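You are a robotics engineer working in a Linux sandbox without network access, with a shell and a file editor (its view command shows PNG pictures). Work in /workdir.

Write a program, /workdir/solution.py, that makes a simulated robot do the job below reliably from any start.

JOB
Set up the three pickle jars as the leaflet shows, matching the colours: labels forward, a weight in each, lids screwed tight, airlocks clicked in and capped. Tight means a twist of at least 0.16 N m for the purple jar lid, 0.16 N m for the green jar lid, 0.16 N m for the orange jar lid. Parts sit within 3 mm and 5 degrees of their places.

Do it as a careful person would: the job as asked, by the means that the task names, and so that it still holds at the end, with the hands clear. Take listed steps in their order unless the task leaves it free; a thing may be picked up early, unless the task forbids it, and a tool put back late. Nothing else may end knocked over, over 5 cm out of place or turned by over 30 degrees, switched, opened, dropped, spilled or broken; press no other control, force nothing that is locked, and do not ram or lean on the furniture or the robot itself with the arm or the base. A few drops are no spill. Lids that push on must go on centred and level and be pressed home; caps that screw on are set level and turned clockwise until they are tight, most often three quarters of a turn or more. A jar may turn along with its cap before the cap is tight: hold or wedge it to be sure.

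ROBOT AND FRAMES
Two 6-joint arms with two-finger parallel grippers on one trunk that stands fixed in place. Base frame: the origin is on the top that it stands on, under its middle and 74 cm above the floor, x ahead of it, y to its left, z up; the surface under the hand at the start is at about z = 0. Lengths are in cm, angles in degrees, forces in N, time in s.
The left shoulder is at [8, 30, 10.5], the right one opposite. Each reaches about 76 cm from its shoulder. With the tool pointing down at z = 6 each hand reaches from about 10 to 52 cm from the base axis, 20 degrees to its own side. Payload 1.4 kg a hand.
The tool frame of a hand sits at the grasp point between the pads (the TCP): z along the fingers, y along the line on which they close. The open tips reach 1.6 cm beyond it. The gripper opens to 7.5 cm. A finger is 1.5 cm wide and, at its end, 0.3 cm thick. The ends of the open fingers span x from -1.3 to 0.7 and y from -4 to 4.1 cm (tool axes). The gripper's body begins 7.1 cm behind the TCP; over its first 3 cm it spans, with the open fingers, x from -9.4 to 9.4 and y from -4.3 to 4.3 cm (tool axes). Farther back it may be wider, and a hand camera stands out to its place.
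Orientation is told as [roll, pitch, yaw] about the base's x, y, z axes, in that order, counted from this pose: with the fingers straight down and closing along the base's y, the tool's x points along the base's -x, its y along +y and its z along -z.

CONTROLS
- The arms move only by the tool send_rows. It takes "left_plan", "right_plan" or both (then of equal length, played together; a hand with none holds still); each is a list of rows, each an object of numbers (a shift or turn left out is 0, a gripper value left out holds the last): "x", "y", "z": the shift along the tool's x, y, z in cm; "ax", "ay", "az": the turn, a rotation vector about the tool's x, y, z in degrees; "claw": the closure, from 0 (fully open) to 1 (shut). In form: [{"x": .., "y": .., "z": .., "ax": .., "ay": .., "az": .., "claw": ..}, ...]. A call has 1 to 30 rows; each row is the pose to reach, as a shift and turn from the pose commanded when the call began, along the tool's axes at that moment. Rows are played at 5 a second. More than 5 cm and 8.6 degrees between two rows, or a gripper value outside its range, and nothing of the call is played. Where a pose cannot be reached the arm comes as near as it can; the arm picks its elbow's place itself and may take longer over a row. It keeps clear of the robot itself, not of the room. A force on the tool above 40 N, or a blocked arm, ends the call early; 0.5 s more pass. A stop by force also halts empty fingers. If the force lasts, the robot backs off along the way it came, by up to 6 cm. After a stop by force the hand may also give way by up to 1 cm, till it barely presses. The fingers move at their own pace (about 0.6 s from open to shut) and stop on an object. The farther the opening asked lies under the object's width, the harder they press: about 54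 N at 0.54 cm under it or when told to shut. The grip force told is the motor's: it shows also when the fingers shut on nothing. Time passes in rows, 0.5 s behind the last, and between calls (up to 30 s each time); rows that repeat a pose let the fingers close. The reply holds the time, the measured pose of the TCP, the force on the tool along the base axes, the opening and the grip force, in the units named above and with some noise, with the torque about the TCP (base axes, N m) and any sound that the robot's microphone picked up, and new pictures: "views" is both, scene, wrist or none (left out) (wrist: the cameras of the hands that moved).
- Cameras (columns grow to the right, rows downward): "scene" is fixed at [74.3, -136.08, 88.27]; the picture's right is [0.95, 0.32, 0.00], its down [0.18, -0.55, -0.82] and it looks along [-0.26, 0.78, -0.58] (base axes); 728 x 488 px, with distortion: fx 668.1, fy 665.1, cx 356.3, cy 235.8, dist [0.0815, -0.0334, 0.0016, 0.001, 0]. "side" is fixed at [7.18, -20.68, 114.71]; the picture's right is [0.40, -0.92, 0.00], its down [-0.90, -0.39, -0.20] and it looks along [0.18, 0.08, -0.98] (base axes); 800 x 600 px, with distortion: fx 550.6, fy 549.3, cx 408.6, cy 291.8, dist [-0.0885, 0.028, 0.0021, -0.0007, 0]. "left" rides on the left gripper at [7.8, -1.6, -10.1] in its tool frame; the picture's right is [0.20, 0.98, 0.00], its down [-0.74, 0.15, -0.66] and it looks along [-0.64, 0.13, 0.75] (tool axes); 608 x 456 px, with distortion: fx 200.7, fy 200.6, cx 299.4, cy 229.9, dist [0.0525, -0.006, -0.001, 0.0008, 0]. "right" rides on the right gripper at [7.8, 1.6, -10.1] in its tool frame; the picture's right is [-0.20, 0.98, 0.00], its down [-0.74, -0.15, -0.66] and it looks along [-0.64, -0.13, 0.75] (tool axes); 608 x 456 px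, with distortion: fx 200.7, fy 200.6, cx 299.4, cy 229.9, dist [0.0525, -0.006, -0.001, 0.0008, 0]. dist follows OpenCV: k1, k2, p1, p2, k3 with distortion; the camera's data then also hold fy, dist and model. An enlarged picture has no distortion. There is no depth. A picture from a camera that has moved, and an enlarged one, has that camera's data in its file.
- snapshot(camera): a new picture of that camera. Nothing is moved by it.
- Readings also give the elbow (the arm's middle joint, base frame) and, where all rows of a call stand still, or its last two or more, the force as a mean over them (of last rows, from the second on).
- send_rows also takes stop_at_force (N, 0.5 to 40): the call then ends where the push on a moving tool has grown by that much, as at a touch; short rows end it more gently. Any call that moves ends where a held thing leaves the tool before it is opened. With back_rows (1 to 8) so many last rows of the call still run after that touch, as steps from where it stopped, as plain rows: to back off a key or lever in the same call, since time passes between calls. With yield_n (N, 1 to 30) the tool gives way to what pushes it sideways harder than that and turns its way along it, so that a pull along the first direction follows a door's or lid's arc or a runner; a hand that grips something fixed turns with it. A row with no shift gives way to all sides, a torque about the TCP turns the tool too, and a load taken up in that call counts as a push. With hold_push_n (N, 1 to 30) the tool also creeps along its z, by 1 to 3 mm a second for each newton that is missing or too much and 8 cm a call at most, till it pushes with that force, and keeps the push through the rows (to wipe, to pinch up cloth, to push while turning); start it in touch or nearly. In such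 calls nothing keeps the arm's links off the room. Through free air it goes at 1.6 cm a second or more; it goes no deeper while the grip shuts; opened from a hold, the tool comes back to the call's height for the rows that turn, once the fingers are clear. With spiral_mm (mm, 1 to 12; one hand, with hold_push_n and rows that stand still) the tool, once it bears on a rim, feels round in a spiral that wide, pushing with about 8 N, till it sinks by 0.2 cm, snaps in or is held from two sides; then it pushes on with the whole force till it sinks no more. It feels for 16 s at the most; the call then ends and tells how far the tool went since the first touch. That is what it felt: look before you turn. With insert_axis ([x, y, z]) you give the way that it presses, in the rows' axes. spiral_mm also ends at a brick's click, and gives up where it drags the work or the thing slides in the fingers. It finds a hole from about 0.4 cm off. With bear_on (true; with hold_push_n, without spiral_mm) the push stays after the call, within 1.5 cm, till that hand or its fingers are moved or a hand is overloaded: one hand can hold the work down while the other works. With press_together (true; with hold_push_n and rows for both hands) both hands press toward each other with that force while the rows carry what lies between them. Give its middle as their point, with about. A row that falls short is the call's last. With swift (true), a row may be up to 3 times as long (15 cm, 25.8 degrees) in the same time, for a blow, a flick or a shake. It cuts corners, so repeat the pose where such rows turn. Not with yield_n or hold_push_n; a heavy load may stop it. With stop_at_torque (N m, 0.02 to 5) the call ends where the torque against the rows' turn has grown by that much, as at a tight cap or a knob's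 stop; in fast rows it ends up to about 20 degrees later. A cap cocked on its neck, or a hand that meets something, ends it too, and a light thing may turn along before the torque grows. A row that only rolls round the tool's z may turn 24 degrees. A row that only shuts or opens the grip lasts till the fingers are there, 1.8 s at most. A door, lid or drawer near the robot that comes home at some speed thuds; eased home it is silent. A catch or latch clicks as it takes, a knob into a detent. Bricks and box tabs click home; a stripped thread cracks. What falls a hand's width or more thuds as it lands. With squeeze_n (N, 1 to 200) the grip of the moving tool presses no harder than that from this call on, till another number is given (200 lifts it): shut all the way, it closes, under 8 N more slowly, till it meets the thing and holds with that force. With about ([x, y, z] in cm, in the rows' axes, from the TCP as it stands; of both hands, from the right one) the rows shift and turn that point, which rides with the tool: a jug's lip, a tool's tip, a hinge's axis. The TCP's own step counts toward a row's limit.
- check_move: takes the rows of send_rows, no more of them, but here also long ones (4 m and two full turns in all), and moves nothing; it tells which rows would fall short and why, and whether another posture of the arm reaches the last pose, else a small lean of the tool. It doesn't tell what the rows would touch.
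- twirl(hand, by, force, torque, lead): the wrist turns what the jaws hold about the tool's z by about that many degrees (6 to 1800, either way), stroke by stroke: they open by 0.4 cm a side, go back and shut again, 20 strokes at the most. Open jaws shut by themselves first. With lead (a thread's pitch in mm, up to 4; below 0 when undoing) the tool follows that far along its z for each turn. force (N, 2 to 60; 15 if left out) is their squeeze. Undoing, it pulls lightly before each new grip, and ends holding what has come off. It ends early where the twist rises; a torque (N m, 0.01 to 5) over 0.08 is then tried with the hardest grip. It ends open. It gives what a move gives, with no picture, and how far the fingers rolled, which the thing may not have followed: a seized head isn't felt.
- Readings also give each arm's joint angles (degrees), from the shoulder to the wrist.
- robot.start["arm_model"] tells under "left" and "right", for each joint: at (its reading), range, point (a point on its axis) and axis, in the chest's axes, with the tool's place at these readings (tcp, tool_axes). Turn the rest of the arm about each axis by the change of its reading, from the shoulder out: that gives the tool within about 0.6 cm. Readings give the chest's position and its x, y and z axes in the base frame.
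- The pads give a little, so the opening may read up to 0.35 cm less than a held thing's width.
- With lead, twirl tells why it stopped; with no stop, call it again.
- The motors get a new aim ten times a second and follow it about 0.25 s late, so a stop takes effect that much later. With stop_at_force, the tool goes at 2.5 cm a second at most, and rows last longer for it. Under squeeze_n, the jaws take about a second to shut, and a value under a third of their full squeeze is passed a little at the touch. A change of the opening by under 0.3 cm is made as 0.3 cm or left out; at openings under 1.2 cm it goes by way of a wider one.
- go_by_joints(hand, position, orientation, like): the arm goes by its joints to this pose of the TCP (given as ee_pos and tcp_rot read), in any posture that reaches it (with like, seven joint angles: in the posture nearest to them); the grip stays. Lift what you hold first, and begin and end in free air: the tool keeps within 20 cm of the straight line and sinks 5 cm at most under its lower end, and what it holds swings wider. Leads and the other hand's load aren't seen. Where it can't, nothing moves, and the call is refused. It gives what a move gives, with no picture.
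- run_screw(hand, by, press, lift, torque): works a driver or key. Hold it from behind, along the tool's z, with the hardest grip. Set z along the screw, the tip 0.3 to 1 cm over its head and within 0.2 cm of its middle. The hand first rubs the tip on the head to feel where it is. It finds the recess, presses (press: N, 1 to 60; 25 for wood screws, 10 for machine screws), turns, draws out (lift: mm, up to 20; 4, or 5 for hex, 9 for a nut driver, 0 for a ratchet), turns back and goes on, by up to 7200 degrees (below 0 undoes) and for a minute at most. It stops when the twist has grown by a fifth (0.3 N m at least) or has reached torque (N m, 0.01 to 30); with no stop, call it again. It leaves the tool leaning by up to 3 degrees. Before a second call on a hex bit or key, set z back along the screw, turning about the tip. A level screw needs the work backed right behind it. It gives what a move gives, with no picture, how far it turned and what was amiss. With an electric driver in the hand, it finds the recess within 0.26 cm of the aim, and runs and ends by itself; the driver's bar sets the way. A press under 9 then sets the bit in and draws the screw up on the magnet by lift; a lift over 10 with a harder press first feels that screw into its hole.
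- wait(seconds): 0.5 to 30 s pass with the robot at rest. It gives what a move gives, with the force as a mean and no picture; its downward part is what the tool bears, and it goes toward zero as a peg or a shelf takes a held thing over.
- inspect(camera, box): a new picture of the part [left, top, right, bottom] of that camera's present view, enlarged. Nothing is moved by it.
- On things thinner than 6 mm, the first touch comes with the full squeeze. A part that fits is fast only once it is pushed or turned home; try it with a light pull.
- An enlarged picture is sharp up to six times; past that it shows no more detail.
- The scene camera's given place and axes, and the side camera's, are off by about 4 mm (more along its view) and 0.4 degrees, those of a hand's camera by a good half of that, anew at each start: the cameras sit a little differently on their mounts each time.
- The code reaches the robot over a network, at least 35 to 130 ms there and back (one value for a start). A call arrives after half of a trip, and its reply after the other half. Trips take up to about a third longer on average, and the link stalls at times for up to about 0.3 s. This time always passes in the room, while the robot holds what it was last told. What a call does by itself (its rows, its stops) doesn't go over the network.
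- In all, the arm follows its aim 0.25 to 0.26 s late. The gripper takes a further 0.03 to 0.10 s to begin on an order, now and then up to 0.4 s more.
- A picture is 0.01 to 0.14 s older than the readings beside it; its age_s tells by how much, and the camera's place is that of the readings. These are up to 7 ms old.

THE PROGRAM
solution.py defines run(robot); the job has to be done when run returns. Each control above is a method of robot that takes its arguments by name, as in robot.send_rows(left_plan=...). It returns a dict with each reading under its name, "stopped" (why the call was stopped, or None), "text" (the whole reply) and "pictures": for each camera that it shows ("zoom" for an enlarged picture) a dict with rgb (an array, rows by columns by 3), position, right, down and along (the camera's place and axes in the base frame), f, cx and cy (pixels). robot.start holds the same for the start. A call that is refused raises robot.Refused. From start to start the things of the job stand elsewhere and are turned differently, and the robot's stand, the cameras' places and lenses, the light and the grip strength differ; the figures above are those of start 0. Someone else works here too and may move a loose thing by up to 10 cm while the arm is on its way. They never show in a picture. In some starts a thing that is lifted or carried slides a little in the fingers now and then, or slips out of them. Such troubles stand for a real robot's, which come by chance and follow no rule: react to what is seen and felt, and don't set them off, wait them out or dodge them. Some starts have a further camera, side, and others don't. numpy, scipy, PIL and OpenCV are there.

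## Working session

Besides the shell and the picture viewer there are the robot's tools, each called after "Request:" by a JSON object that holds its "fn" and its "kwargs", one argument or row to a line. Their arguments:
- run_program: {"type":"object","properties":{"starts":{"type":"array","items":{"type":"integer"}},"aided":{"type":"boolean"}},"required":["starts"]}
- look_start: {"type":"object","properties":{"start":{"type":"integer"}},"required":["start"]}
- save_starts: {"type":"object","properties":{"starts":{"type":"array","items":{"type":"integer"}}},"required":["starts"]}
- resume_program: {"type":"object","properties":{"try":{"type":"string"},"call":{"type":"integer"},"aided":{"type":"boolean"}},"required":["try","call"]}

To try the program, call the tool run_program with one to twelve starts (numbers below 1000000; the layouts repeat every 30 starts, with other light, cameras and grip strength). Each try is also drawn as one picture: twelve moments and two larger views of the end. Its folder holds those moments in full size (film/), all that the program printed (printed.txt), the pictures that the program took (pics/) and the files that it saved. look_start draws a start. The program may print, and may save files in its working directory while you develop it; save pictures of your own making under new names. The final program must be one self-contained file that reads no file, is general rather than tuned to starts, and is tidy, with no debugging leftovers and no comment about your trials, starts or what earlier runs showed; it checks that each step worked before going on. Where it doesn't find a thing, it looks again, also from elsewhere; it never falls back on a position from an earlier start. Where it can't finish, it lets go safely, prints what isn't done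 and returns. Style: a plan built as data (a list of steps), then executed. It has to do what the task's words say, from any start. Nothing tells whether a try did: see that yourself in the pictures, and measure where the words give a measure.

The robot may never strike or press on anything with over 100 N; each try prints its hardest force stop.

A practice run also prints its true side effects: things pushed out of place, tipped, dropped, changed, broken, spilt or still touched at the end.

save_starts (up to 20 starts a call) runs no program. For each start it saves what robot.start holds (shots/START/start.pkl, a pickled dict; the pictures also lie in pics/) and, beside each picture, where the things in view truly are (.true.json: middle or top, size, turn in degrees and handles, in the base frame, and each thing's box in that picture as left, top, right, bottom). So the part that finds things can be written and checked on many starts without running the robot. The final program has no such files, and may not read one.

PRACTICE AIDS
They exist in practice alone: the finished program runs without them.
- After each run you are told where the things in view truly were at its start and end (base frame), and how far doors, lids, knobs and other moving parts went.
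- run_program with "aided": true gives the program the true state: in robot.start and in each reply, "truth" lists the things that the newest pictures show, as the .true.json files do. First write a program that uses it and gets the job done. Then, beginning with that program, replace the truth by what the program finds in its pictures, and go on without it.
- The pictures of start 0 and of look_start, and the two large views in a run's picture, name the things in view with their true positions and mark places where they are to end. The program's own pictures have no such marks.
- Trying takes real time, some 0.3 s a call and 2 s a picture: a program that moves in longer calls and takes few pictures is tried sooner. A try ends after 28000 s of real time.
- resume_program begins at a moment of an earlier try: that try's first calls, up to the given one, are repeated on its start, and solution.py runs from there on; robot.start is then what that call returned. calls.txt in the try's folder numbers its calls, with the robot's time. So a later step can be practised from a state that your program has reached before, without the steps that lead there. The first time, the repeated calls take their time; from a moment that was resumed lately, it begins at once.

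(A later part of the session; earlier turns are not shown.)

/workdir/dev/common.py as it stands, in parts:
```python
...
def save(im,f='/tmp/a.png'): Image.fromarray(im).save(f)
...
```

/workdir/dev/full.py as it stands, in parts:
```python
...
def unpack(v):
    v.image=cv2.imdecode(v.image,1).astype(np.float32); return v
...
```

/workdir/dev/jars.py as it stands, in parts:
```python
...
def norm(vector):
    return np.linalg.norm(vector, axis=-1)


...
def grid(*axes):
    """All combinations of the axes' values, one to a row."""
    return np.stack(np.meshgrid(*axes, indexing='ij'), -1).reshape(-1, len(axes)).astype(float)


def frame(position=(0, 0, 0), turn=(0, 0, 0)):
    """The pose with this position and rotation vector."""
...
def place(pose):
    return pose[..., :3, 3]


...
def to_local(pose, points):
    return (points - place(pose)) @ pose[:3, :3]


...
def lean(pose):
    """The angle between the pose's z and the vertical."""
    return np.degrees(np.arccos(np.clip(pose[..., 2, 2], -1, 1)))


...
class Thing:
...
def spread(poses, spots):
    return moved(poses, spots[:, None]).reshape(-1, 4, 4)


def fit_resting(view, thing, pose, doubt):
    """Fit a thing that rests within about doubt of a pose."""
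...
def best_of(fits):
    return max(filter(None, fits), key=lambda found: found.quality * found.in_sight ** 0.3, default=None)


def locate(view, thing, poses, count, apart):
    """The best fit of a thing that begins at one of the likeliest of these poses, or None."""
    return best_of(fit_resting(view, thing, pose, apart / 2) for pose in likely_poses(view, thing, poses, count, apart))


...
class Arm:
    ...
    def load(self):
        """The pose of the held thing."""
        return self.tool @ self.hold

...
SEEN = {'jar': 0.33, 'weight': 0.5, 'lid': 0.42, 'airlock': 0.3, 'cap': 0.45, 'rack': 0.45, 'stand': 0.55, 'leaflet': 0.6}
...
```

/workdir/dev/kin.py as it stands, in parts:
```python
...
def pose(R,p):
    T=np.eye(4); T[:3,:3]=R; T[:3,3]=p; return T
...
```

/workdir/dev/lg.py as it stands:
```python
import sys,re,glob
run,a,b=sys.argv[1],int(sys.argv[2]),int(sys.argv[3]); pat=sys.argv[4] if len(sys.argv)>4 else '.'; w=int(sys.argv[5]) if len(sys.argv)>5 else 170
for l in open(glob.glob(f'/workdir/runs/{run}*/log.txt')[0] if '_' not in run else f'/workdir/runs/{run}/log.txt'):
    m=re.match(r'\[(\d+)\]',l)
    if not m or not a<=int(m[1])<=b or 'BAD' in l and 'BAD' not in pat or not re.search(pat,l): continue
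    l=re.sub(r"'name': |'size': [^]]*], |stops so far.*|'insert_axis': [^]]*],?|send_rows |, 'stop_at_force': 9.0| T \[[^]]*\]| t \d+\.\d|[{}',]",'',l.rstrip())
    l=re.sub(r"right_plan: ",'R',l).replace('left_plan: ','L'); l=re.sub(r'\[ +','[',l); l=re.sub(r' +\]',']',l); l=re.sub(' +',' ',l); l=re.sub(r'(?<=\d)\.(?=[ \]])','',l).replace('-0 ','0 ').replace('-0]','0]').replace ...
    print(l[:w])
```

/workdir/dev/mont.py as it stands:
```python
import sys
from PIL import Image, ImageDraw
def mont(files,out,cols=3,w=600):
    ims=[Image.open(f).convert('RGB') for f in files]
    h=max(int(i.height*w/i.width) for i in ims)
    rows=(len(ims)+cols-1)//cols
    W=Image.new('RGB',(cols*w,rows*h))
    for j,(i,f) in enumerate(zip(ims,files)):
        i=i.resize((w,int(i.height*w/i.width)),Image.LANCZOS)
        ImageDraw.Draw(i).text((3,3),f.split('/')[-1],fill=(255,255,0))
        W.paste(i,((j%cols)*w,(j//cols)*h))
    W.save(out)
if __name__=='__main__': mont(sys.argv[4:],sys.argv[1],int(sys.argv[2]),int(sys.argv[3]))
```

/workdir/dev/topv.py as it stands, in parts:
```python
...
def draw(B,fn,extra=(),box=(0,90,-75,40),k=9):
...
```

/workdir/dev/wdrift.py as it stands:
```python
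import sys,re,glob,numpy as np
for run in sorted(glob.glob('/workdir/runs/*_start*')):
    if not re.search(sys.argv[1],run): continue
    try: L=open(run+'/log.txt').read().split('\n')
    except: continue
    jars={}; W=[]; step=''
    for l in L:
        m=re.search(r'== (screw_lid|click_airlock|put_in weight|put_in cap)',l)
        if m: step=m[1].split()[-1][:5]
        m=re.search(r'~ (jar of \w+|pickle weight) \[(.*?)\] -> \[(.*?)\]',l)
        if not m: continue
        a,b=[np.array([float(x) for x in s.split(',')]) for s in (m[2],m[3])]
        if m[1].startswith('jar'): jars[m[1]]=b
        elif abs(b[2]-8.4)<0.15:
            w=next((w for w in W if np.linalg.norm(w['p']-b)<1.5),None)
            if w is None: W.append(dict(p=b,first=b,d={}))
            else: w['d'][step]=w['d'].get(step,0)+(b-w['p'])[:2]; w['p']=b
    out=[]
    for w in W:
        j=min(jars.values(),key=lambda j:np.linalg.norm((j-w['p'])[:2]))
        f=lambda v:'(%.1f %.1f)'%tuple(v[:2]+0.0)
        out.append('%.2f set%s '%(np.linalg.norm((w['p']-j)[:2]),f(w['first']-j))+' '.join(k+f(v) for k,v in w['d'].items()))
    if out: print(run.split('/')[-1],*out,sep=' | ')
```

```bash
cd /workdir/dev && cat > aimtest.py <<'E'
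import sys,pickle
from full import *
from multiprocessing import Pool
cases=pickle.load(open('/tmp/aimcases.pkl','rb'))
def one(c):
    f,step,held=c
    v,th,start,fi,t=pickle.load(open(f,'rb'))
    if t is None: return None
    unpack(v); th=Thing(th.kind,th.colour,start,th.pocket)
    true=np.array(t['centre'])+held-1.2*Z; doubt=0.4
    poses=spread(th.pose[None], grid(*2 * [doubt * np.linspace(-2.5, 2.5, 15)], (0,)))
    g=best_of([fit_resting(v, th, th.pose, doubt), locate(v, th, poses, 3, 0.8 * doubt)])
    eye=to_local(start,place(v.pose))
    im=dbg.draw(v,th,frame(true),k=1,col=(255,0,0)); im=dbg.draw(v,th,g.pose,im,k=1); n='/tmp/aim/'+f.split('/')[3]+'_'+f.split('/')[-1][:4]+'.jpg'; Image.fromarray(im).save(n)
    return (step=='cap',eye[2],g.quality,g.in_sight,norm((place(g.pose)-true)[:2]),norm((place(start)-true)[:2]),(place(g.pose)-true)[2],lean(g.pose)),n,th.colour,g.by_piece
if __name__=='__main__':
    os.makedirs('/tmp/aim',exist_ok=True)
    out=[r for r in Pool(2).map(one,cases) if r]; R=np.array([r[0] for r in out])
    for cap in (0,1):
      for lo,hi in((-9,3),(3,8),(8,14),(14,40)):
        s=R[(R[:,0]==cap)&(R[:,1]>=lo)&(R[:,1]<hi)]; ok=s[(s[:,2]>SEEN['lid'])&(s[:,7]<3)]
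        if len(s): print('cap' if cap else 'airlock','eye z',lo,hi,len(s),len(ok),'q',np.percentile(s[:,2],(10,50)),'fit err',np.percentile(ok[:,4],(50,90,100)),'cal err',np.percentile(s[:,5],(50,90,100)))
    for r in sorted(out,key=lambda r:-r[0][4])[:int(sys.argv[1])]: print(r[1][9:],r[2],np.array(r[0]),np.array(r[3]))
E
OMP_NUM_THREADS=1 python aimtest.py 32
```

```text
airlock eye z -9 3 27 24 q [0.5  0.61] fit err [0.19 0.62 0.76] cal err [0.21 0.3  0.37]
airlock eye z 3 8 73 60 q [0.38 0.55] fit err [0.06 0.13 0.18] cal err [0.24 0.37 0.44]
airlock eye z 14 40 28 12 q [0.4  0.59] fit err [0.07 0.12 0.14] cal err [0.16 0.23 0.3 ]
cap eye z 8 14 8 8 q [0.62 0.65] fit err [0.08 0.17 0.23] cal err [0.1  0.31 0.33]
cap eye z 14 40 108 108 q [0.52 0.62] fit err [0.09 0.16 0.58] cal err [0.13 0.25 0.41]
029_start11_0770.jpg purple [ 0.   -0.82  0.55  1.    0.88  0.18  0.42  4.73] [0.55 0.   0.   0.  ]
036_start70_0694.jpg orange [ 0.    2.49  0.58  1.    0.76  0.13 -0.3   2.81] [0.58 0.   0.   0.  ]
031_start25_0903.jpg purple [ 0.    2.19  0.61  0.86  0.71  0.25 -0.39  2.55] [0.61 0.   0.   0.  ]
031_start3_0717.jpg green [ 0.   -1.07  0.41  1.    0.68  0.25  0.29  2.49] [0.41 0.   0.   0.  ]
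029_start11_0880.jpg purple [ 0.    2.07  0.63  1.    0.63  0.11 -0.13  1.62] [0.63 0.   0.   0.  ]
031_start25_0907.jpg purple [ 0.    0.67  0.68  1.    0.59  0.25 -0.18  0.1 ] [0.68 0.   0.   0.  ]
029_start20_0969.jpg purple [ 1.   14.79  0.69  0.7   0.58  0.41 -0.1   0.5 ] [0.83 0.49 0.95 0.  ]
035_start11_1031.jpg purple [ 0.   -0.88  0.52  1.    0.57  0.08  0.38  5.82] [0.52 0.   0.   0.  ]
035_start11_1026.jpg purple [ 0.   -0.58  0.48  1.    0.56  0.01  0.18  1.97] [0.48 0.   0.   0.  ]
035_start11_1010.jpg purple [ 0.   -0.83  0.45  1.    0.56  0.12  0.16  2.43] [0.45 0.   0.   0.  ]
036_start70_0712.jpg orange [ 0.    2.13  0.6   0.93  0.52  0.2  -0.21  1.43] [0.6 0.  0.  0. ]
036_start70_0717.jpg orange [ 0.    2.31  0.6   1.    0.49  0.04 -0.17  2.08] [0.6 0.  0.  0. ]
035_start24_0893.jpg purple [ 0.   19.86  0.81  0.24  0.48  0.07 -0.34  9.88] [0.73 0.9  0.84 0.  ]
031_start8_0936.jpg orange [ 0.   18.53  0.35  0.24  0.41  0.18 -0.29  4.94] [0.26 0.85 0.01 0.  ]
036_start75_0834.jpg purple [ 0.   19.42  0.79  0.2   0.4   0.06 -0.34  8.58] [0.94 0.51 0.9  0.  ]
036_start75_0829.jpg purple [ 0.   20.62  0.93  0.21  0.36  0.07 -0.43  7.86] [0.95 0.92 0.89 0.  ]
035_start8_1017.jpg orange [ 0.   19.84  0.48  0.26  0.35  0.13 -0.18  3.19] [0.41 0.82 0.23 0.  ]
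031_start9_0814.jpg purple [ 0.   20.34  0.67  0.24  0.35  0.14 -0.47  6.05] [0.25 0.95 0.91 0.  ]
031_start9_0818.jpg purple [ 0.   18.79  0.6   0.23  0.34  0.13 -0.48  6.24] [0.28 0.75 0.92 0.  ]
031_start1_0687.jpg orange [ 0.   19.35  0.37  0.23  0.34  0.22  0.07  3.49] [0.53 0.4  0.01 0.  ]
036_start77_0834.jpg purple [ 0.   19.11  0.74  0.21  0.33  0.18 -0.42  8.17] [0.74 0.63 0.93 0.  ]
036_start75_0728.jpg orange [ 0.   20.2   0.6   0.2   0.33  0.22  0.08  6.86] [0.46 0.56 0.95 0.  ]
035_start24_0839.jpg green [ 0.   21.    0.56  0.21  0.32  0.24  0.11  3.18] [0.71 0.45 0.01 0.  ]
036_start81_0780.jpg purple [ 0.   20.29  0.65  0.26  0.32  0.3  -0.43  6.06] [0.29 0.94 0.81 0.  ]
031_start1_0682.jpg orange [ 0.   20.75  0.41  0.23  0.32  0.23  0.02  3.04] [0.5  0.54 0.   0.  ]
036_start70_0736.jpg orange [ 0.    2.32  0.51  1.    0.32  0.35 -0.24  2.55] [0.51 0.   0.   0.  ]
035_start24_0898.jpg purple [ 0.   18.34  0.57  0.2   0.31  0.04 -0.41  7.04] [0.45 0.59 0.89 0.  ]
031_start0_0959.jpg purple [ 0.    2.27  0.53  1.    0.31  0.31 -0.14  1.43] [0.53 0.   0.   0.  ]
035_start11_1006.jpg purple [0.   0.7  0.84 1.   0.28 0.24 0.05 0.48] [0.84 0.   0.   0.  ]
031_start1_0951.jpg purple [ 1.   17.53  0.61  0.68  0.23  0.22 -0.41  0.76] [0.81 0.33 0.95 0.  ]
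036_start81_0909.jpg purple [ 1.   12.27  0.63  0.72  0.23  0.05  0.01  0.21] [0.8  0.36 0.95 0.  ]
036_start77_0909.jpg green [ 1.   19.39  0.57  0.69  0.22  0.23  0.1   1.05] [0.61 0.47 0.95 0.  ]
```

```bash
cd /tmp/aim && python /workdir/dev/mont.py /tmp/m.jpg 4 460 029_start11_0770.jpg 031_start25_0903.jpg 031_start3_0717.jpg 029_start11_0880.jpg 031_start25_0907.jpg 029_start20_0969.jpg 035_start11_1031.jpg 035_start11_1006.jpg 035_start24_0893.jpg 036_start75_0728.jpg 031_start0_0959.jpg 036_start81_0909.jpg
```

```text
(no output)
```

View /tmp/m.jpg

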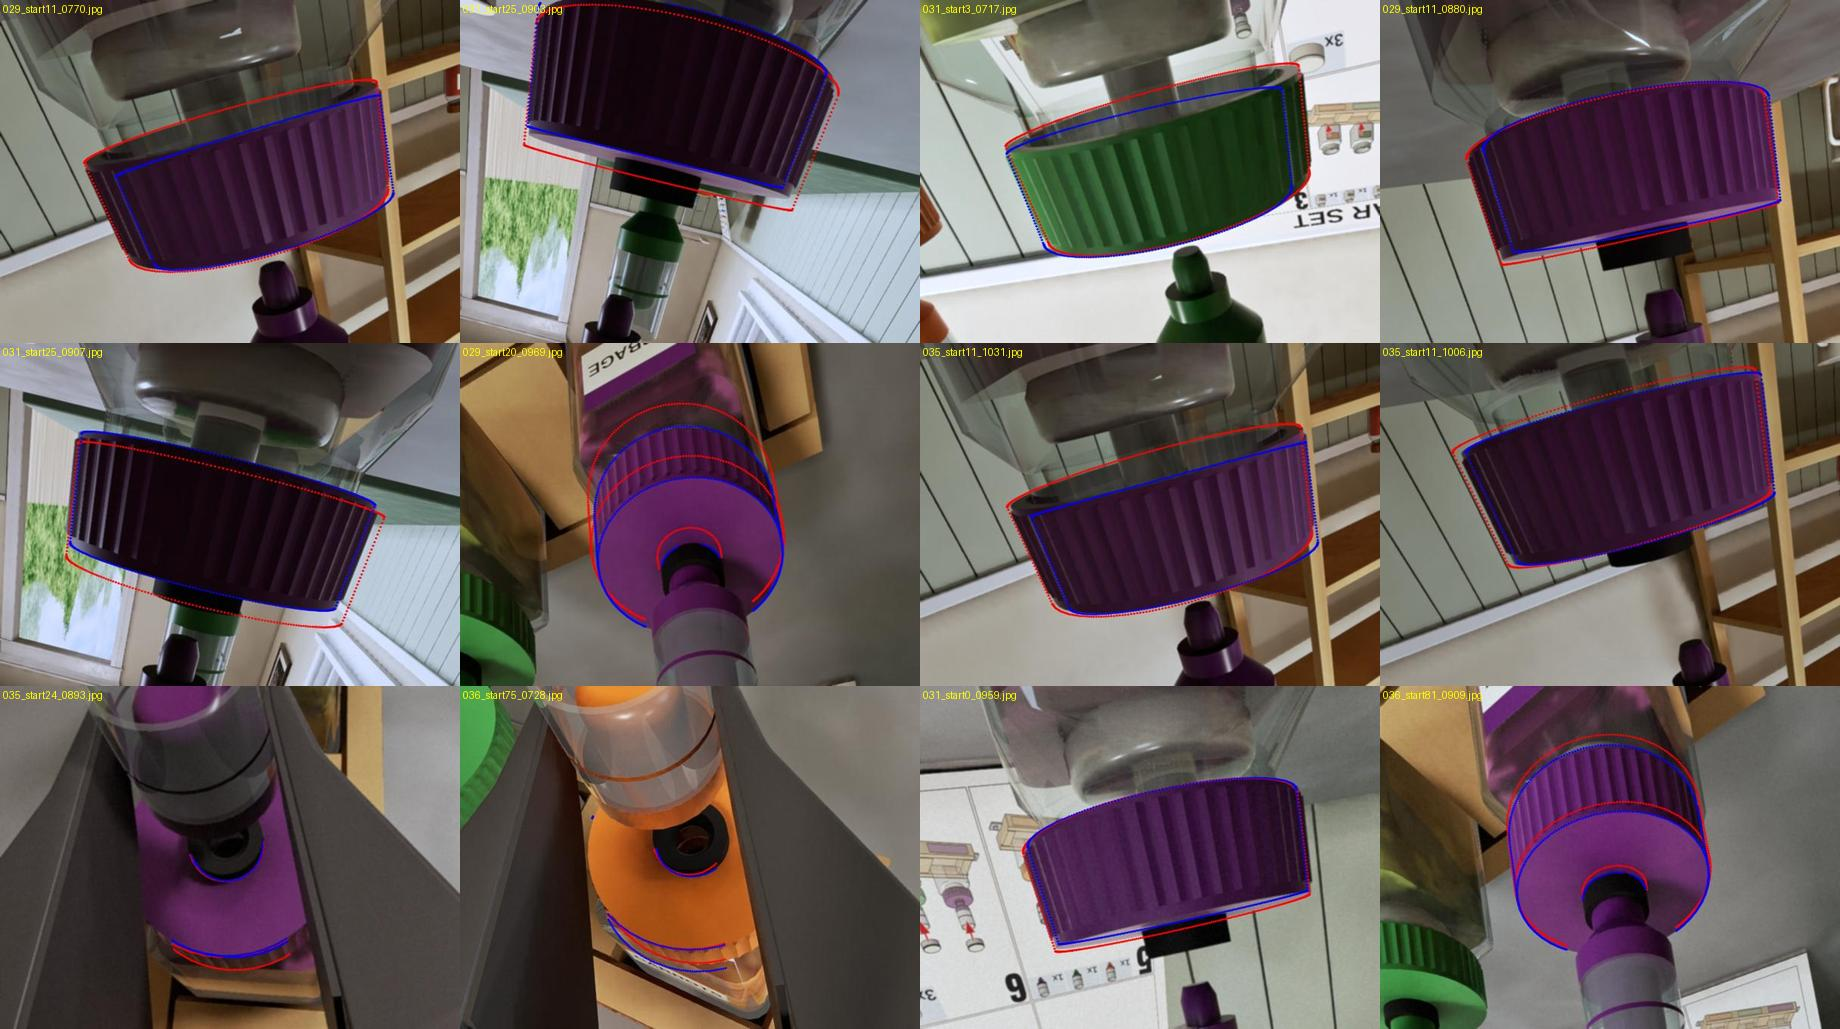

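```bash
cd /workdir/dev && python lg.py 036_start70 698 716 'send_rows' 150; python lg.py 036_start70 745 760 'send_rows' 150; grep -h 'SINK.*airlock' ../runs/03[5-6]*/log.txt | sed 's/.*airlock//' | sort | awk '{printf "%s;", $0}' | tr -s ' '
```

```text
[699] R1 pos [47.34 -23.44 15.14] F [0.2 -0.8 1.2] w 2.9 36.4
[700] R1 pos [47.29 -23.51 15.0] F [0.8 0.9 0.3] w 2.9 36.9
[701] R2 pos [47.58 -23.52 14.77] F [-0.6 -0.1 2.5] w 2.9 37.0
[702] R2 pos [47.61 -23.47 14.72] F [-0.2 0.0 4.2] w 2.9 36.8
[703] R2 pos [47.61 -23.41 14.69] F [0.1 -0.1 3.2] w 2.9 36.7
[704] R2 pos [47.6 -23.38 14.64] F [0.0 0.0 4.8] w 2.9 36.8
[705] R2 pos [47.56 -23.44 14.59] F [0.7 0.2 5.6] w 2.9 37.0
[706] R2 pos [47.48 -23.46 14.58] F [3.3 0.3 5.2] w 2.9 37.0
[707] R1 pos [47.48 -23.4 14.56] F [1.1 -0.1 7.2] w 2.9 37.0
[708] R2 pos [47.23 -23.49 14.77] F [2.0 -0.1 1.7] w 2.9 37.0
[709] R2 pos [46.65 -23.51 14.32] F [2.7 0.1 -0.1] w 2.9 37.1
[713] R2 pos [46.57 -23.46 14.36] F [2.7 -0.3 -0.2] w 2.9 36.9
[714] R2 pos [46.97 -23.46 15.18] F [1.7 0.1 -0.8] w 2.9 36.7
[746] R1 pos [47.62 -23.25 15.12] F [-1.3 0.1 0.2] w 2.9 37.0
[747] R1 pos [47.56 -23.23 14.96] F [0.2 1.1 0.7] w 2.9 36.8
[748] R2 pos [47.74 -23.14 14.78] F [1.3 0.0 2.4] w 2.9 36.6
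[749] R2 pos [47.92 -23.13 14.74] F [-4.2 -0.4 3.1] w 2.9 36.5
[750] R2 pos [47.71 -23.17 14.27] F [2.2 0.0 1.4] w 2.9 36.5
[751] R1 pos [47.71 -23.16 14.27] F [1.6 0.5 1.7] w 2.9 36.6
[752] R1 pos [47.72 -23.19 14.22] F [1.1 0.4 1.7] w 2.9 36.5
[753] R1 pos [47.71 -23.2 14.21] F [3.5 0.0 3.3] w 2.9 36.5
[754] R1 pos [47.73 -23.26 14.19] F [2.0 0.6 2.9] w 2.9 37.2
[755] R3 squeeze_n: 1 pos [47.63 -23.28 14.08] F [1.24 0.46 3.39] w 2.96 5.0
[756] R2 pos [46.69 -23.5 12.33] F [-0.16 0.26 1.27] w 4.56 0.1 heard: thud
[757] R5 pos [46.69 -23.31 16.5] F [0.0 -0.9 -1.7] w 4.56 0.0 heard: thud thud thud thud
[758] R1 pos [46.62 -23.54 16.91] F [2.1 0.9 1.1] w 4.56 0.1
[760] R20 pos [43.58 -24.19 20.29] F [2.7 -0.3 1.6] w 4.56 0.1
 False [0.09 0.04 0.38]; False [0.24 0.09 0.68]; False [0.28 0.07 0.67]; True [ 0.01 -0. 0.22]; True [ 0.01 -0.04 0.11]; True [ 0.02 -0. 0.23]; True [ 0.02 -0.04 0.19]; True [ 0.02 -0.09 0.29]; True [ 0.03 -0.01 0.18]; True [ 0.04 -0.01 0.27]; True [ 0.07 -0.01 0.22]; True [ 0.08 -0.01 0.28]; True [ 0.09 -0.03 0.26]; True [ 0.22 -0.02 0.37]; True [-0. -0.03 0.29]; True [-0. -0.06 0.16]; True [-0.01 0.05 0.12]; True [-0.01 -0.09 0.19]; True [-0.02 0.06 0.28]; True [-0.02 -0.07 0.15]; True [-0.05 0.14 0.23]; True [-0.06 0.01 0.18]; True [-0.06 -0.09 0.26]; True [0.01 0.03 0.25]; True [0.02 0.08 0.29]; True [0.04 0. 0.26]; True [0.04 0.08 0.28]; True [0.04 0.1 0.25]; True [0.04 0.15 0.26]; True [0.05 0.02 0.22]; True [0.06 0.04 0.2 ]; True [0.08 0.03 0.3 ];
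```

```bash
cd /workdir/runs/036_start70 && sed -n '702,704p' calls.txt | cut -c1-400
```

```text
702 1111.7 s send_rows
703 1112.7 s send_rows
704 1113.7 s send_rows
```

```bash
cd /workdir/dev && python lg.py 036_start66 0 2000 '==|!!|~|  measure' 190 | head -60
```

```text
[0] == survey
[5] == calibrate right
[24] == search
[73] == set_upright
[73] == read_rack
[76] == lay_out
[78] == pick purple airlock@[60.97 -58.15 1.5] Move(right cost 12.3 final to [22.32 -13.1 1.48] tilts [39.01 15])
[81] m purple airlock ok q 0.45 vis 1.00 moved [-0.2 0 0.5 -1.4 1.5 2.2] at [60.66 -58.51 1.4] lean 88.4 err [0.06 -0.31 -0.1] tilt 90 yaw -122.0 -124 right
[84] m purple airlock ok q 0.42 vis 1.00 moved [0 0 -0.2 -0.3 0 4.8] at [60.79 -58.32 1.53] lean 88.5 err [0.19 -0.12 0.03] tilt 90 yaw -122.0 -124 right
[90] held purple airlock ok q 0.43 vis 0.97 moved [0 -0.1 -0.1 0 -0.7 17.7] at [60.98 -58.41 4.6] lean 89.1 err [0.28 -0.11 0] tilt 90 yaw 109.0 -124 right
[90] == put_down right arr(1 4 4)
[93] held purple airlock ok q 0.50 vis 0.97 moved [0 0.1 0 0 0.3 -1.9] at [23.79 -16.11 4.55] lean 90.1 err [0.09 0.09 -0.05] tilt 91 yaw 29.0 -60 right
[99] ~ purple airlock [23.7 -16.2 4.6] -> [23.9 -16.2 1.5] yaw 29.0 31.0 tilt 90
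[99] m purple airlock ok q 0.53 vis 1.00 moved [-0.1 0.1 0.1 0.7 1 -0.6] at [23.97 -16.14 1.47] lean 89.0 err [0.07 0.06 -0.03] tilt 90 yaw 31.0 -59 right
[101] == get_at weight@[80.6 -37.64 1] arr(540 4 4) arr(540 1)
[101] == drag weight@[80.6 -37.64 1] Drag(right cost 18.0 gain [-2.97 1.44 0] tilt 62)
[105] m weight ok q 0.77 vis 1.00 moved [0 -0.5 0 0 0 0] at [80.58 -38.15 1.24] lean 0.0 err [0.28 -0.25 0.04] tilt 0 yaw 125.0 0 right
[113] ~ airlock stand [65.8 -33.9 0.9] -> [64.1 -33.2 0.9] yaw -45.0 -47.0 tilt 0
[113] m weight NO q 0.12 vis 1.00 moved [-0.2 -0.3 -0.2 0 0 0] at [77.38 -37.01 1.03] lean 0.0 err [-2.92 0.89 -0.17] tilt 0 yaw 125.0 0 right
[113] == lose weight@[77.61 -36.71 1]
[113] !! lose the weight is no longer where it was
[113] !! drag the weight is no longer where it was
[113] !! get_at the weight is no longer where it was
[113] !! lay_out the weight is no longer where it was
[113] == recover
[117] == search
[132] == set_upright
[132] == lay_out
[134] == get_at weight@[80.51 -37.68 1] arr(540 4 4) arr(540 1)
[134] == drag weight@[80.51 -37.68 1] Drag(right cost 21.1 gain [-2.67 1.93 0] tilt 66)
[137] m weight ok q 0.73 vis 1.00 moved [0.1 -0.2 0 0 0 0] at [80.6 -37.85 1.19] lean 0.0 err [0.3 0.05 -0.01] tilt 0 yaw 125.0 0 right
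[143] ~ pickle weight [80.3 -37.9 1.2] -> [80.2 -37.9 1.2] yaw 125.0 124.0 tilt 0
[143] ~ airlock stand [64.1 -33.2 0.9] -> [61.6 -31.6 0.9] yaw -47.0 -48.0 tilt 0
[143] m weight NO q 0.17 vis 1.00 moved [1.4 -3.2 -0.1 0 0 0] at [79.37 -39.16 1.15] lean 0.0 err [-0.83 -1.26 -0.05] tilt 0 yaw 124.0 0 right
[143] == lose weight@[77.93 -35.91 1]
[143] !! lose the weight is no longer where it was
[143] !! drag the weight is no longer where it was
[143] !! get_at the weight is no longer where it was
[143] !! lay_out the weight is no longer where it was
[143] == recover
[147] == search
[150] == set_upright
[152] == get_at weight@[80.54 -37.59 1.52] arr(624 4 4) arr(624 1)
[152] !! get_at the weight is out of reach
[152] !! set_upright the weight is out of reach
[152] == recover
[154] == search
[154] == set_upright
[157] m stand ok q 0.60 vis 0.44 moved [2 1.4 0 0 0 -3] at [63.43 -33.37 0.9] lean 0.0 err [1.83 -1.77 0] tilt 0 yaw -48.0 132 side
[157] == get_at weight@[80.54 -37.59 1.52] arr(624 4 4) arr(624 1)
[157] !! get_at the weight is out of reach
[157] !! set_upright the weight is out of reach
[157] == recover
[159] == search
[159] == set_upright
[161] == get_at weight@[80.54 -37.59 1.52] arr(624 4 4) arr(624 1)
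[161] !! get_at the weight is out of reach
[161] !! set_upright the weight is out of reach
[161] == recover
[163] == search
```

```bash
cd /workdir/dev && python mont.py /tmp/m.jpg 4 460 ../runs/036_start66/fits/0105_measure_weight.jpg ../runs/036_start66/fits/0113_measure_weight.jpg ../runs/036_start66/fits/0143_measure_weight.jpg ../runs/036_start66/fits/0157_measure_stand.jpg;  python lg.py 036_start66 143 150 'identify' 190
```

```text
[149] identify weight NO q 0.60 vis 0.24 [0.6 0] moved [-0.3 -0.3 -0.3 -2.2 1.3 0.5] at [61.17 37.47 1.24] lean 125.7 err [7.37 46.67 0.04] tilt 0 yaw 142.0 -121 merit -1.00
[149] identify cap NO q 0.42 vis 0.35 [0.41 0.43 0] moved [0.2 -0.1 0 0 0 0] at [61.02 37.29 0.8] lean 0.0 err [5.62 57.99 0] tilt 0 yaw -87.0 0 merit -1.00
[150] identify weight ok q 0.80 vis 0.79 [0.9 0.63] moved [0.2 -0.1 0.2 3.1 -1.2 0] at [80.69 -37.49 1.23] lean 128.2 err [0.49 0.41 0.03] tilt 0 yaw 124.0 30 merit 0.26
```

View /tmp/m.jpg

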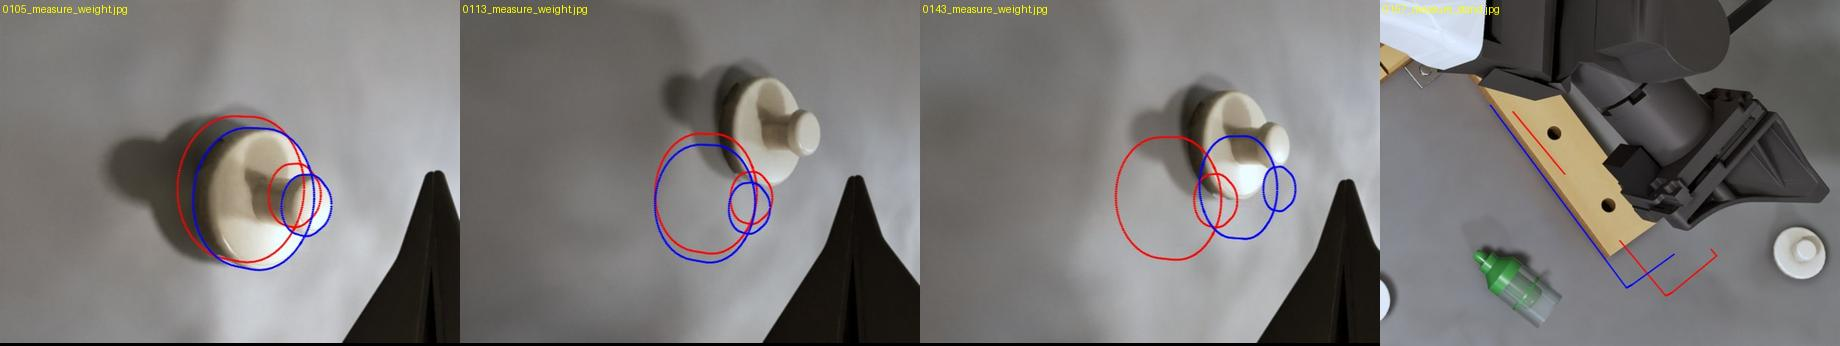

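```bash
cd /workdir/dev && python wdrift.py 036 | tail -30; grep -h OFF ../runs/036_start{70,75,77,81}/log.txt | tr -s ' '; ls *.py | tr '\n' ' '
```

```text
036_start70 | 0.20 set(0.0 0.0) screw(0.1 0.0) click(-0.3 0.0) | 0.14 set(0.0 0.1) screw(0.1 0.0) | 0.10 set(0.2 0.2) weigh(-0.2 -0.1)
036_start75 | 0.20 set(0.2 -0.2) weigh(-0.2 -0.1) screw(0.1 0.1) click(-0.1 0.0) | 0.14 set(0.2 0.0) weigh(-0.2 -0.1) screw(0.1 0.2) click(0.0 0.0) | 0.14 set(0.1 -0.1) screw(-0.1 0.0) cap(0.1 0.0)
036_start77 | 0.10 set(0.1 -0.2) screw(0.0 0.1) click(0.0 0.1) | 0.20 set(-0.3 0.0) weigh(0.2 -0.1) screw(0.0 0.2) click(-0.1 -0.1) | 0.20 set(0.0 -0.1) screw(0.2 0.1)
036_start81 | 0.32 set(0.0 -0.1) screw(-0.1 0.4) | 0.00 set(0.2 -0.2) weigh(-0.1 0.2) screw(0.0 0.0) click(-0.1 0.0) | 0.22 set(0.0 0.0) screw(0.1 0.0) cap(0.1 -0.1)
[271] OFF [-0.04 0.01] true [0. 0.]
[310] OFF [0.07 0.13] true [0. 0.1]
[350] OFF [0.24 0.18] true [0.3 0.2]
[374] OFF [0.21 0.05] true [0.2 0.1]
[400] OFF [0.05 0.07] true [0.1 0.1]
[354] OFF [ 0.17 -0.1 ] true [ 0.1 -0.1]
[369] OFF [ 0. -0.12] true [-0.1 -0.2]
[400] OFF [0.21 0.05] true [0.2 0. ]
[416] OFF [ 0.01 -0.02] true [ 0. -0.1]
[449] OFF [ 0.07 -0.05] true [0.1 0. ]
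[358] OFF [ 0. -0.04] true [ 0. -0.1]
[391] OFF [-0.27 0.01] true [-0.3 0. ]
[403] OFF [-0.1 -0.01] true [-0.1 -0.1]
[446] OFF [-0.08 -0.07] true [0. 0.]
[266] OFF [ 0.06 -0.12] true [ 0.1 -0.1]
[299] OFF [ 0.1 -0.17] true [ 0.1 -0.2]
[314] OFF [-0. 0.04] true [0. 0.]
[344] OFF [0.07 0.02] true [0.1 0. ]
aid.py aided.py aimstat.py aimtest.py body.py common.py dbg.py dims.py e1.py e2.py e3.py e4.py errdata.py errfit.py errfit2.py exp.py full.py harness.py heldtest.py jarfit.py jars.py jref.py kin.py lg.py mock.py mockjob.py mont.py offc.py offc2.py offc3.py pole.py pole2.py probe.py prop.py refit.py rt.py sub.py survey_dev.py t1.py t2.py t3.py t4.py t5.py t6.py topv.py vis.py vw.py walls.py walls2.py wdrift.py wrapper_full.py wref.py yaws.py 
```

```bash
cd /workdir/dev && python lg.py 036_start81 344 470 '.' 175 | grep -v 'sight_rack\|cpu\|CHECK' | head -90
```

```text
[344] ~ pickle weight [33.1 -16.2 12.3] -> [33.2 -16.3 8.4] yaw 72.0 72.0 tilt 0
[344] OFF [0.07 0.02] true [0.1 0]
[345] m weight ok q 0.79 vis 1.00 moved [0 0.1 -0.1 -0.2 0.3 0] at [33.42 -16.3 8.37] lean 0.4 err [0.22 0 -0.03] tilt 0 yaw 72.0 -45 right
[345] == screw_lid orange
[345] == put_in lid orange
[347] == pick orange lid@[22.15 -24.02 1.34] Move(right cost 3.2 final to [47.41 -30.58 10.7] tilts [15 15])
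[348] R2 pos [33.04 -15.79 15.07] F [0.29 0.11 -1.11] w 7.49 0.0
[349] R18 pos [21.59 -23.47 6.73] F [0.1 0.5 0.6] w 7.49 0.0
[350] m orange lid ok q 0.72 vis 1.00 moved [0 0.2 -0.2 0 0 0] at [22.23 -23.87 1.19] lean 0.0 err [-0.07 0.03 -0.01] tilt 0 yaw -167.0 -40 right
[351] R1 pos [21.7 -23.33 6.64] F [-0.8 -0.6 0.2] w 7.49 0.0
[352] m orange lid ok q 0.70 vis 1.00 moved [0 0 -0.1 0 0 0] at [22.23 -23.83 1.2] lean 0.0 err [-0.07 0.07 0] tilt 0 yaw -167.0 -40 right
[353] R7 pos [21.96 -23.25 3.4] F [-0.6 0.4 1.7] w 7.49 0.0
[354] R2 pos [21.97 -23.32 2.66] F [0.3 0.2 0.4] w 7.49 0.0
[355] R5 squeeze_n: 40 pos [21.96 -23.28 2.64] F [-0.27 -0.14 -0.17] w 5.77 37.1
[356] R4 pos [21.93 -23.4 5.48] F [-0.5 0.0 -1.3] w 5.77 36.9
[357] held orange lid ok q 0.73 vis 0.90 moved [0 -0.1 0 -0.4 0.1 -0.1] at [22.2 -23.97 4.03] lean 0.3 err [0 0.03 -0.07] tilt 0 yaw -167.0 -40 right
[358] R20 pos [47.08 -30.36 15.31] F [0.8 0.3 0.4] w 5.77 36.2
[359] R1 pos [47.29 -30.45 14.86] F [-3.1 0.0 -1.9] w 5.77 36.9
[360] held orange lid ok q 0.67 vis 0.90 moved [0 0 0 0 0.2 -0.1] at [47.4 -30.54 13.36] lean 0.4 err [0 -0.14 -0.14] tilt 0 yaw -132.0 -6 right
[362] R3 pos [47.26 -30.57 13.41] F [2.3 0.1 1.2] w 5.77 36.9
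[363] held orange lid ok q 0.67 vis 0.90 moved [0 0 0 0.1 0.1 0] at [47.36 -30.61 11.86] lean 0.4 err [-0.04 -0.11 -0.14] tilt 1 yaw -132.0 -5 right
[365] held orange lid ok q 0.67 vis 0.90 moved [0 0 0 0 0 0] at [47.36 -30.61 11.87] lean 0.4 err [-0.04 -0.11 -0.13] tilt 1 yaw -132.0 -5 right
[366] R1 pos [47.33 -30.52 13.35] F [3.9 -0.4 1.2] w 5.77 36.8
[367] R1 pos [47.26 -30.49 13.18] F [3.0 0.3 1.2] w 5.77 36.6
[368] R3 squeeze_n: 6.0 pos [47.26 -30.46 13.13] F [2.73 -0.35 0.79] w 5.81 8.2
[369] R1 pos [47.35 -30.51 12.9] F [2.0 -0.1 2.2] w 5.81 8.3
[370] R1 pos [47.35 -30.55 12.8] F [-2.8 -1.0 -1.2] w 5.81 7.8
[371] R6 hold_push_n: 3 pos [47.45 -30.55 12.48] F [1.64 -0.24 2.75] w 5.81 7.8
[371] SINK orange lid True [0.18 0 0.17]
[372] R3 squeeze_n: 1 pos [47.46 -30.49 12.45] F [-1.05 -0.17 0.78] w 5.81 5.0
[373] R2 pos [47.33 -30.55 12.23] F [1.91 -0.02 0.56] w 7.45 0.0
[374] R5 pos [47.37 -30.53 16.37] F [-3.3 -0.5 -1.8] w 7.45 0.1
[375] ~ pickle weight [47.4 -30.5 8.4] -> [47.4 -30.1 8.4] yaw 36.0 12.0 tilt 0
[375] ~ jar of carrots [47.3 -30.4 5.5] -> [47.4 -30.4 5.5] yaw -45.0 -45.0 tilt 0
[375] ~ orange jar lid [47.4 -30.5 12.0] -> [47.4 -30.4 10.8] yaw -132.0 -131.0 tilt 0
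[375] m orange lid ok q 0.63 vis 1.00 moved [-0.1 0 -0.1 -1 0.4 0] at [47.35 -30.54 10.75] lean 1.0 err [-0.05 -0.14 -0.05] tilt 0 yaw -131.0 -45 right
[376] R4 pos [45.76 -30.73 15.48] F [1.9 -0.4 0.6] w 7.45 0.1
[377] m orange lid ok q 0.63 vis 1.00 moved [0 0 0 -0.5 0 0] at [47.36 -30.55 10.76] lean 0.5 err [-0.04 -0.15 -0.04] tilt 0 yaw -131.0 -45 right
[378] R15 pos [46.64 -31.9 15.61] F [0.1 0.6 1.2] w 7.45 0.1
[379] R7 pos [47.3 -31.02 12.54] F [0.7 -0.6 -0.1] w 7.45 0.1
[380] R1 pos [47.26 -30.99 12.25] F [-1.7 -0.4 -0.9] w 7.45 0.1
[381] R5 squeeze_n: 6.0 pos [47.29 -30.88 12.17] F [-0.09 -0.15 0.01] w 5.85 6.1
[382] R24 stop_at_torque: 0.3 hold_push_n: 3 pos [47.24 -30.04 11.69] F [-4.9 -0.5 3.0] w 5.85 6.3
[383] R3 squeeze_n: 1 pos [47.25 -30.06 11.65] F [-2.2 0.17 3.43] w 5.85 4.8
[384] R2 pos [47.15 -30.16 11.44] F [-1.0 -0.08 0.42] w 7.14 0.0
[385] R24 pos [47.37 -31.02 12.2] F [-3.2 0.1 -1.8] w 7.14 0.1
[386] R1 pos [47.32 -30.88 12.12] F [-2.0 -0.5 -0.8] w 7.14 0.1
[387] R5 squeeze_n: 6.0 pos [47.31 -30.89 12.09] F [-0.46 0.02 -0.17] w 5.81 6.3
[388] R24 stop_at_torque: 0.3 hold_push_n: 3 pos [47.2 -30.03 11.72] F [-3.5 0.1 2.3] w 5.85 6.9
[389] R3 squeeze_n: 1 pos [47.22 -30.11 11.62] F [-2.35 0.35 3.67] w 5.85 4.5
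[390] R2 pos [47.18 -30.06 11.63] F [1.0 0.26 0.94] w 7.25 0.0
[391] R24 pos [47.28 -31.1 11.8] F [-1.6 -0.4 -1.4] w 7.25 0.0
[392] R1 pos [47.38 -30.94 12.03] F [-2.2 0.4 -1.7] w 7.25 0.0
[393] R5 squeeze_n: 6.0 pos [47.36 -30.91 12.0] F [-0.5 0.17 -0.27] w 5.77 7.4
[394] R24 stop_at_torque: 0.3 hold_push_n: 3 pos [47.23 -30.14 11.55] F [-3.4 0.4 5.3] w 5.77 7.8
[395] R3 squeeze_n: 1 pos [47.24 -30.14 11.56] F [-1.46 0.57 4.27] w 5.77 5.2
[396] R2 pos [47.23 -30.07 11.66] F [-0.42 0.03 -0.26] w 7.18 0.0
[397] R24 pos [47.17 -31.23 11.65] F [-3.4 1.0 -2.0] w 7.18 0.0
[398] R1 pos [47.26 -31.0 11.81] F [-1.7 1.4 -0.9] w 7.18 0.1
[399] R5 squeeze_n: 6.0 pos [47.31 -30.91 11.74] F [-0.71 0.03 0.35] w 5.81 6.2
[400] R24 stop_at_torque: 0.3 hold_push_n: 3 pos [47.22 -30.08 11.01] F [1.0 0.8 6.0] w 5.77 5.6
[401] R3 squeeze_n: 1 pos [47.24 -30.07 10.94] F [0.07 0.57 4.19] w 5.77 4.1
[402] R2 pos [47.22 -30.07 10.93] F [1.1 -0.08 1.13] w 7.18 0.0
[403] R24 pos [47.2 -31.08 11.53] F [-2.9 0.1 -2.0] w 7.18 0.1
[404] R1 pos [47.21 -31.03 11.6] F [-2.0 1.3 0.0] w 7.18 0.1
[405] R5 squeeze_n: 6.0 pos [47.28 -30.94 11.62] F [1.14 -0.23 1.71] w 5.81 6.2
[406] R24 stop_at_torque: 0.3 hold_push_n: 3 pos [47.18 -30.04 11.05] F [-1.9 1.7 2.7] w 5.77 5.1
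[407] R3 squeeze_n: 1 pos [47.18 -30.03 11.05] F [-2.14 0.05 3.64] w 5.77 5.3
[408] R2 pos [47.16 -30.01 11.07] F [1.16 0.05 0.89] w 7.18 0.2
[409] R24 pos [47.33 -31.22 11.3] F [-3.4 0.9 -1.2] w 7.18 0.1
[410] R1 pos [47.27 -31.0 11.35] F [1.9 0.0 0.9] w 7.18 0.0
[411] R1 pos [47.13 -30.95 11.46] F [3.1 -0.6 0.6] w 7.18 0.0
[412] R1 pos [47.27 -30.85 11.51] F [3.6 -0.9 1.2] w 7.18 0.1
[413] R5 squeeze_n: 6.0 pos [47.3 -30.85 11.51] F [-1.26 -0.01 -0.08] w 5.81 6.0
[414] R24 stop_at_torque: 0.3 hold_push_n: 3 pos [47.17 -30.1 11.08] F [-3.2 0.0 3.1] w 5.85 7.0
[415] R3 squeeze_n: 1 pos [47.17 -30.07 11.01] F [-0.49 0.46 4.99] w 5.85 4.6
[416] R2 pos [47.14 -30.04 11.0] F [1.21 0.19 0.99] w 7.25 0.0
[417] R24 pos [47.25 -31.14 11.31] F [0.3 0.8 -0.5] w 7.25 0.0
[418] R1 pos [47.32 -30.97 11.44] F [-1.9 0.2 -0.2] w 7.25 0.2
[419] R5 squeeze_n: 6.0 pos [47.27 -30.93 11.41] F [-0.67 0.23 -0.18] w 5.81 9.1
[420] R3 squeeze_n: 30 pos [47.27 -30.98 11.41] F [-0.24 0.09 0.37] w 5.77 30.9
[421] R24 stop_at_torque: 0.3 hold_push_n: 3 pos [47.14 -30.75 11.43] F [-3.0 0.9 -0.1] w 5.77 31.2 STOP stopped in row 6 (right hand): the torque grew by the amount asked; th
[422] R3 squeeze_n: 1 pos [47.13 -30.82 11.4] F [0.23 -0.15 1.82] w 5.85 5.3
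[423] R2 pos [47.13 -30.85 11.39] F [-0.23 0.08 0.32] w 7.25 0.1
[424] R5 pos [47.21 -31.0 11.38] F [-2.6 1.1 -0.9] w 7.25 0.0
[425] R5 squeeze_n: 6.0 pos [47.26 -30.94 11.28] F [-0.99 0.17 -0.15] w 5.85 5.9
[426] R3 squeeze_n: 30 pos [47.26 -30.92 11.29] F [-2.32 0.14 -0.12] w 5.81 28.9
[427] R24 stop_at_torque: 0.3 hold_push_n: 3 pos [47.35 -30.72 11.25] F [-3.5 -0.2 0.0] w 5.77 28.1 STOP stopped in row 3 (right hand): the torque grew by the amount asked; th
[428] R3 squeeze_n: 1 pos [47.35 -30.67 11.26] F [0.18 0.21 0.85] w 5.85 5.7
[429] R2 pos [47.24 -30.78 11.15] F [2.65 0.12 0.85] w 7.25 0.1
```

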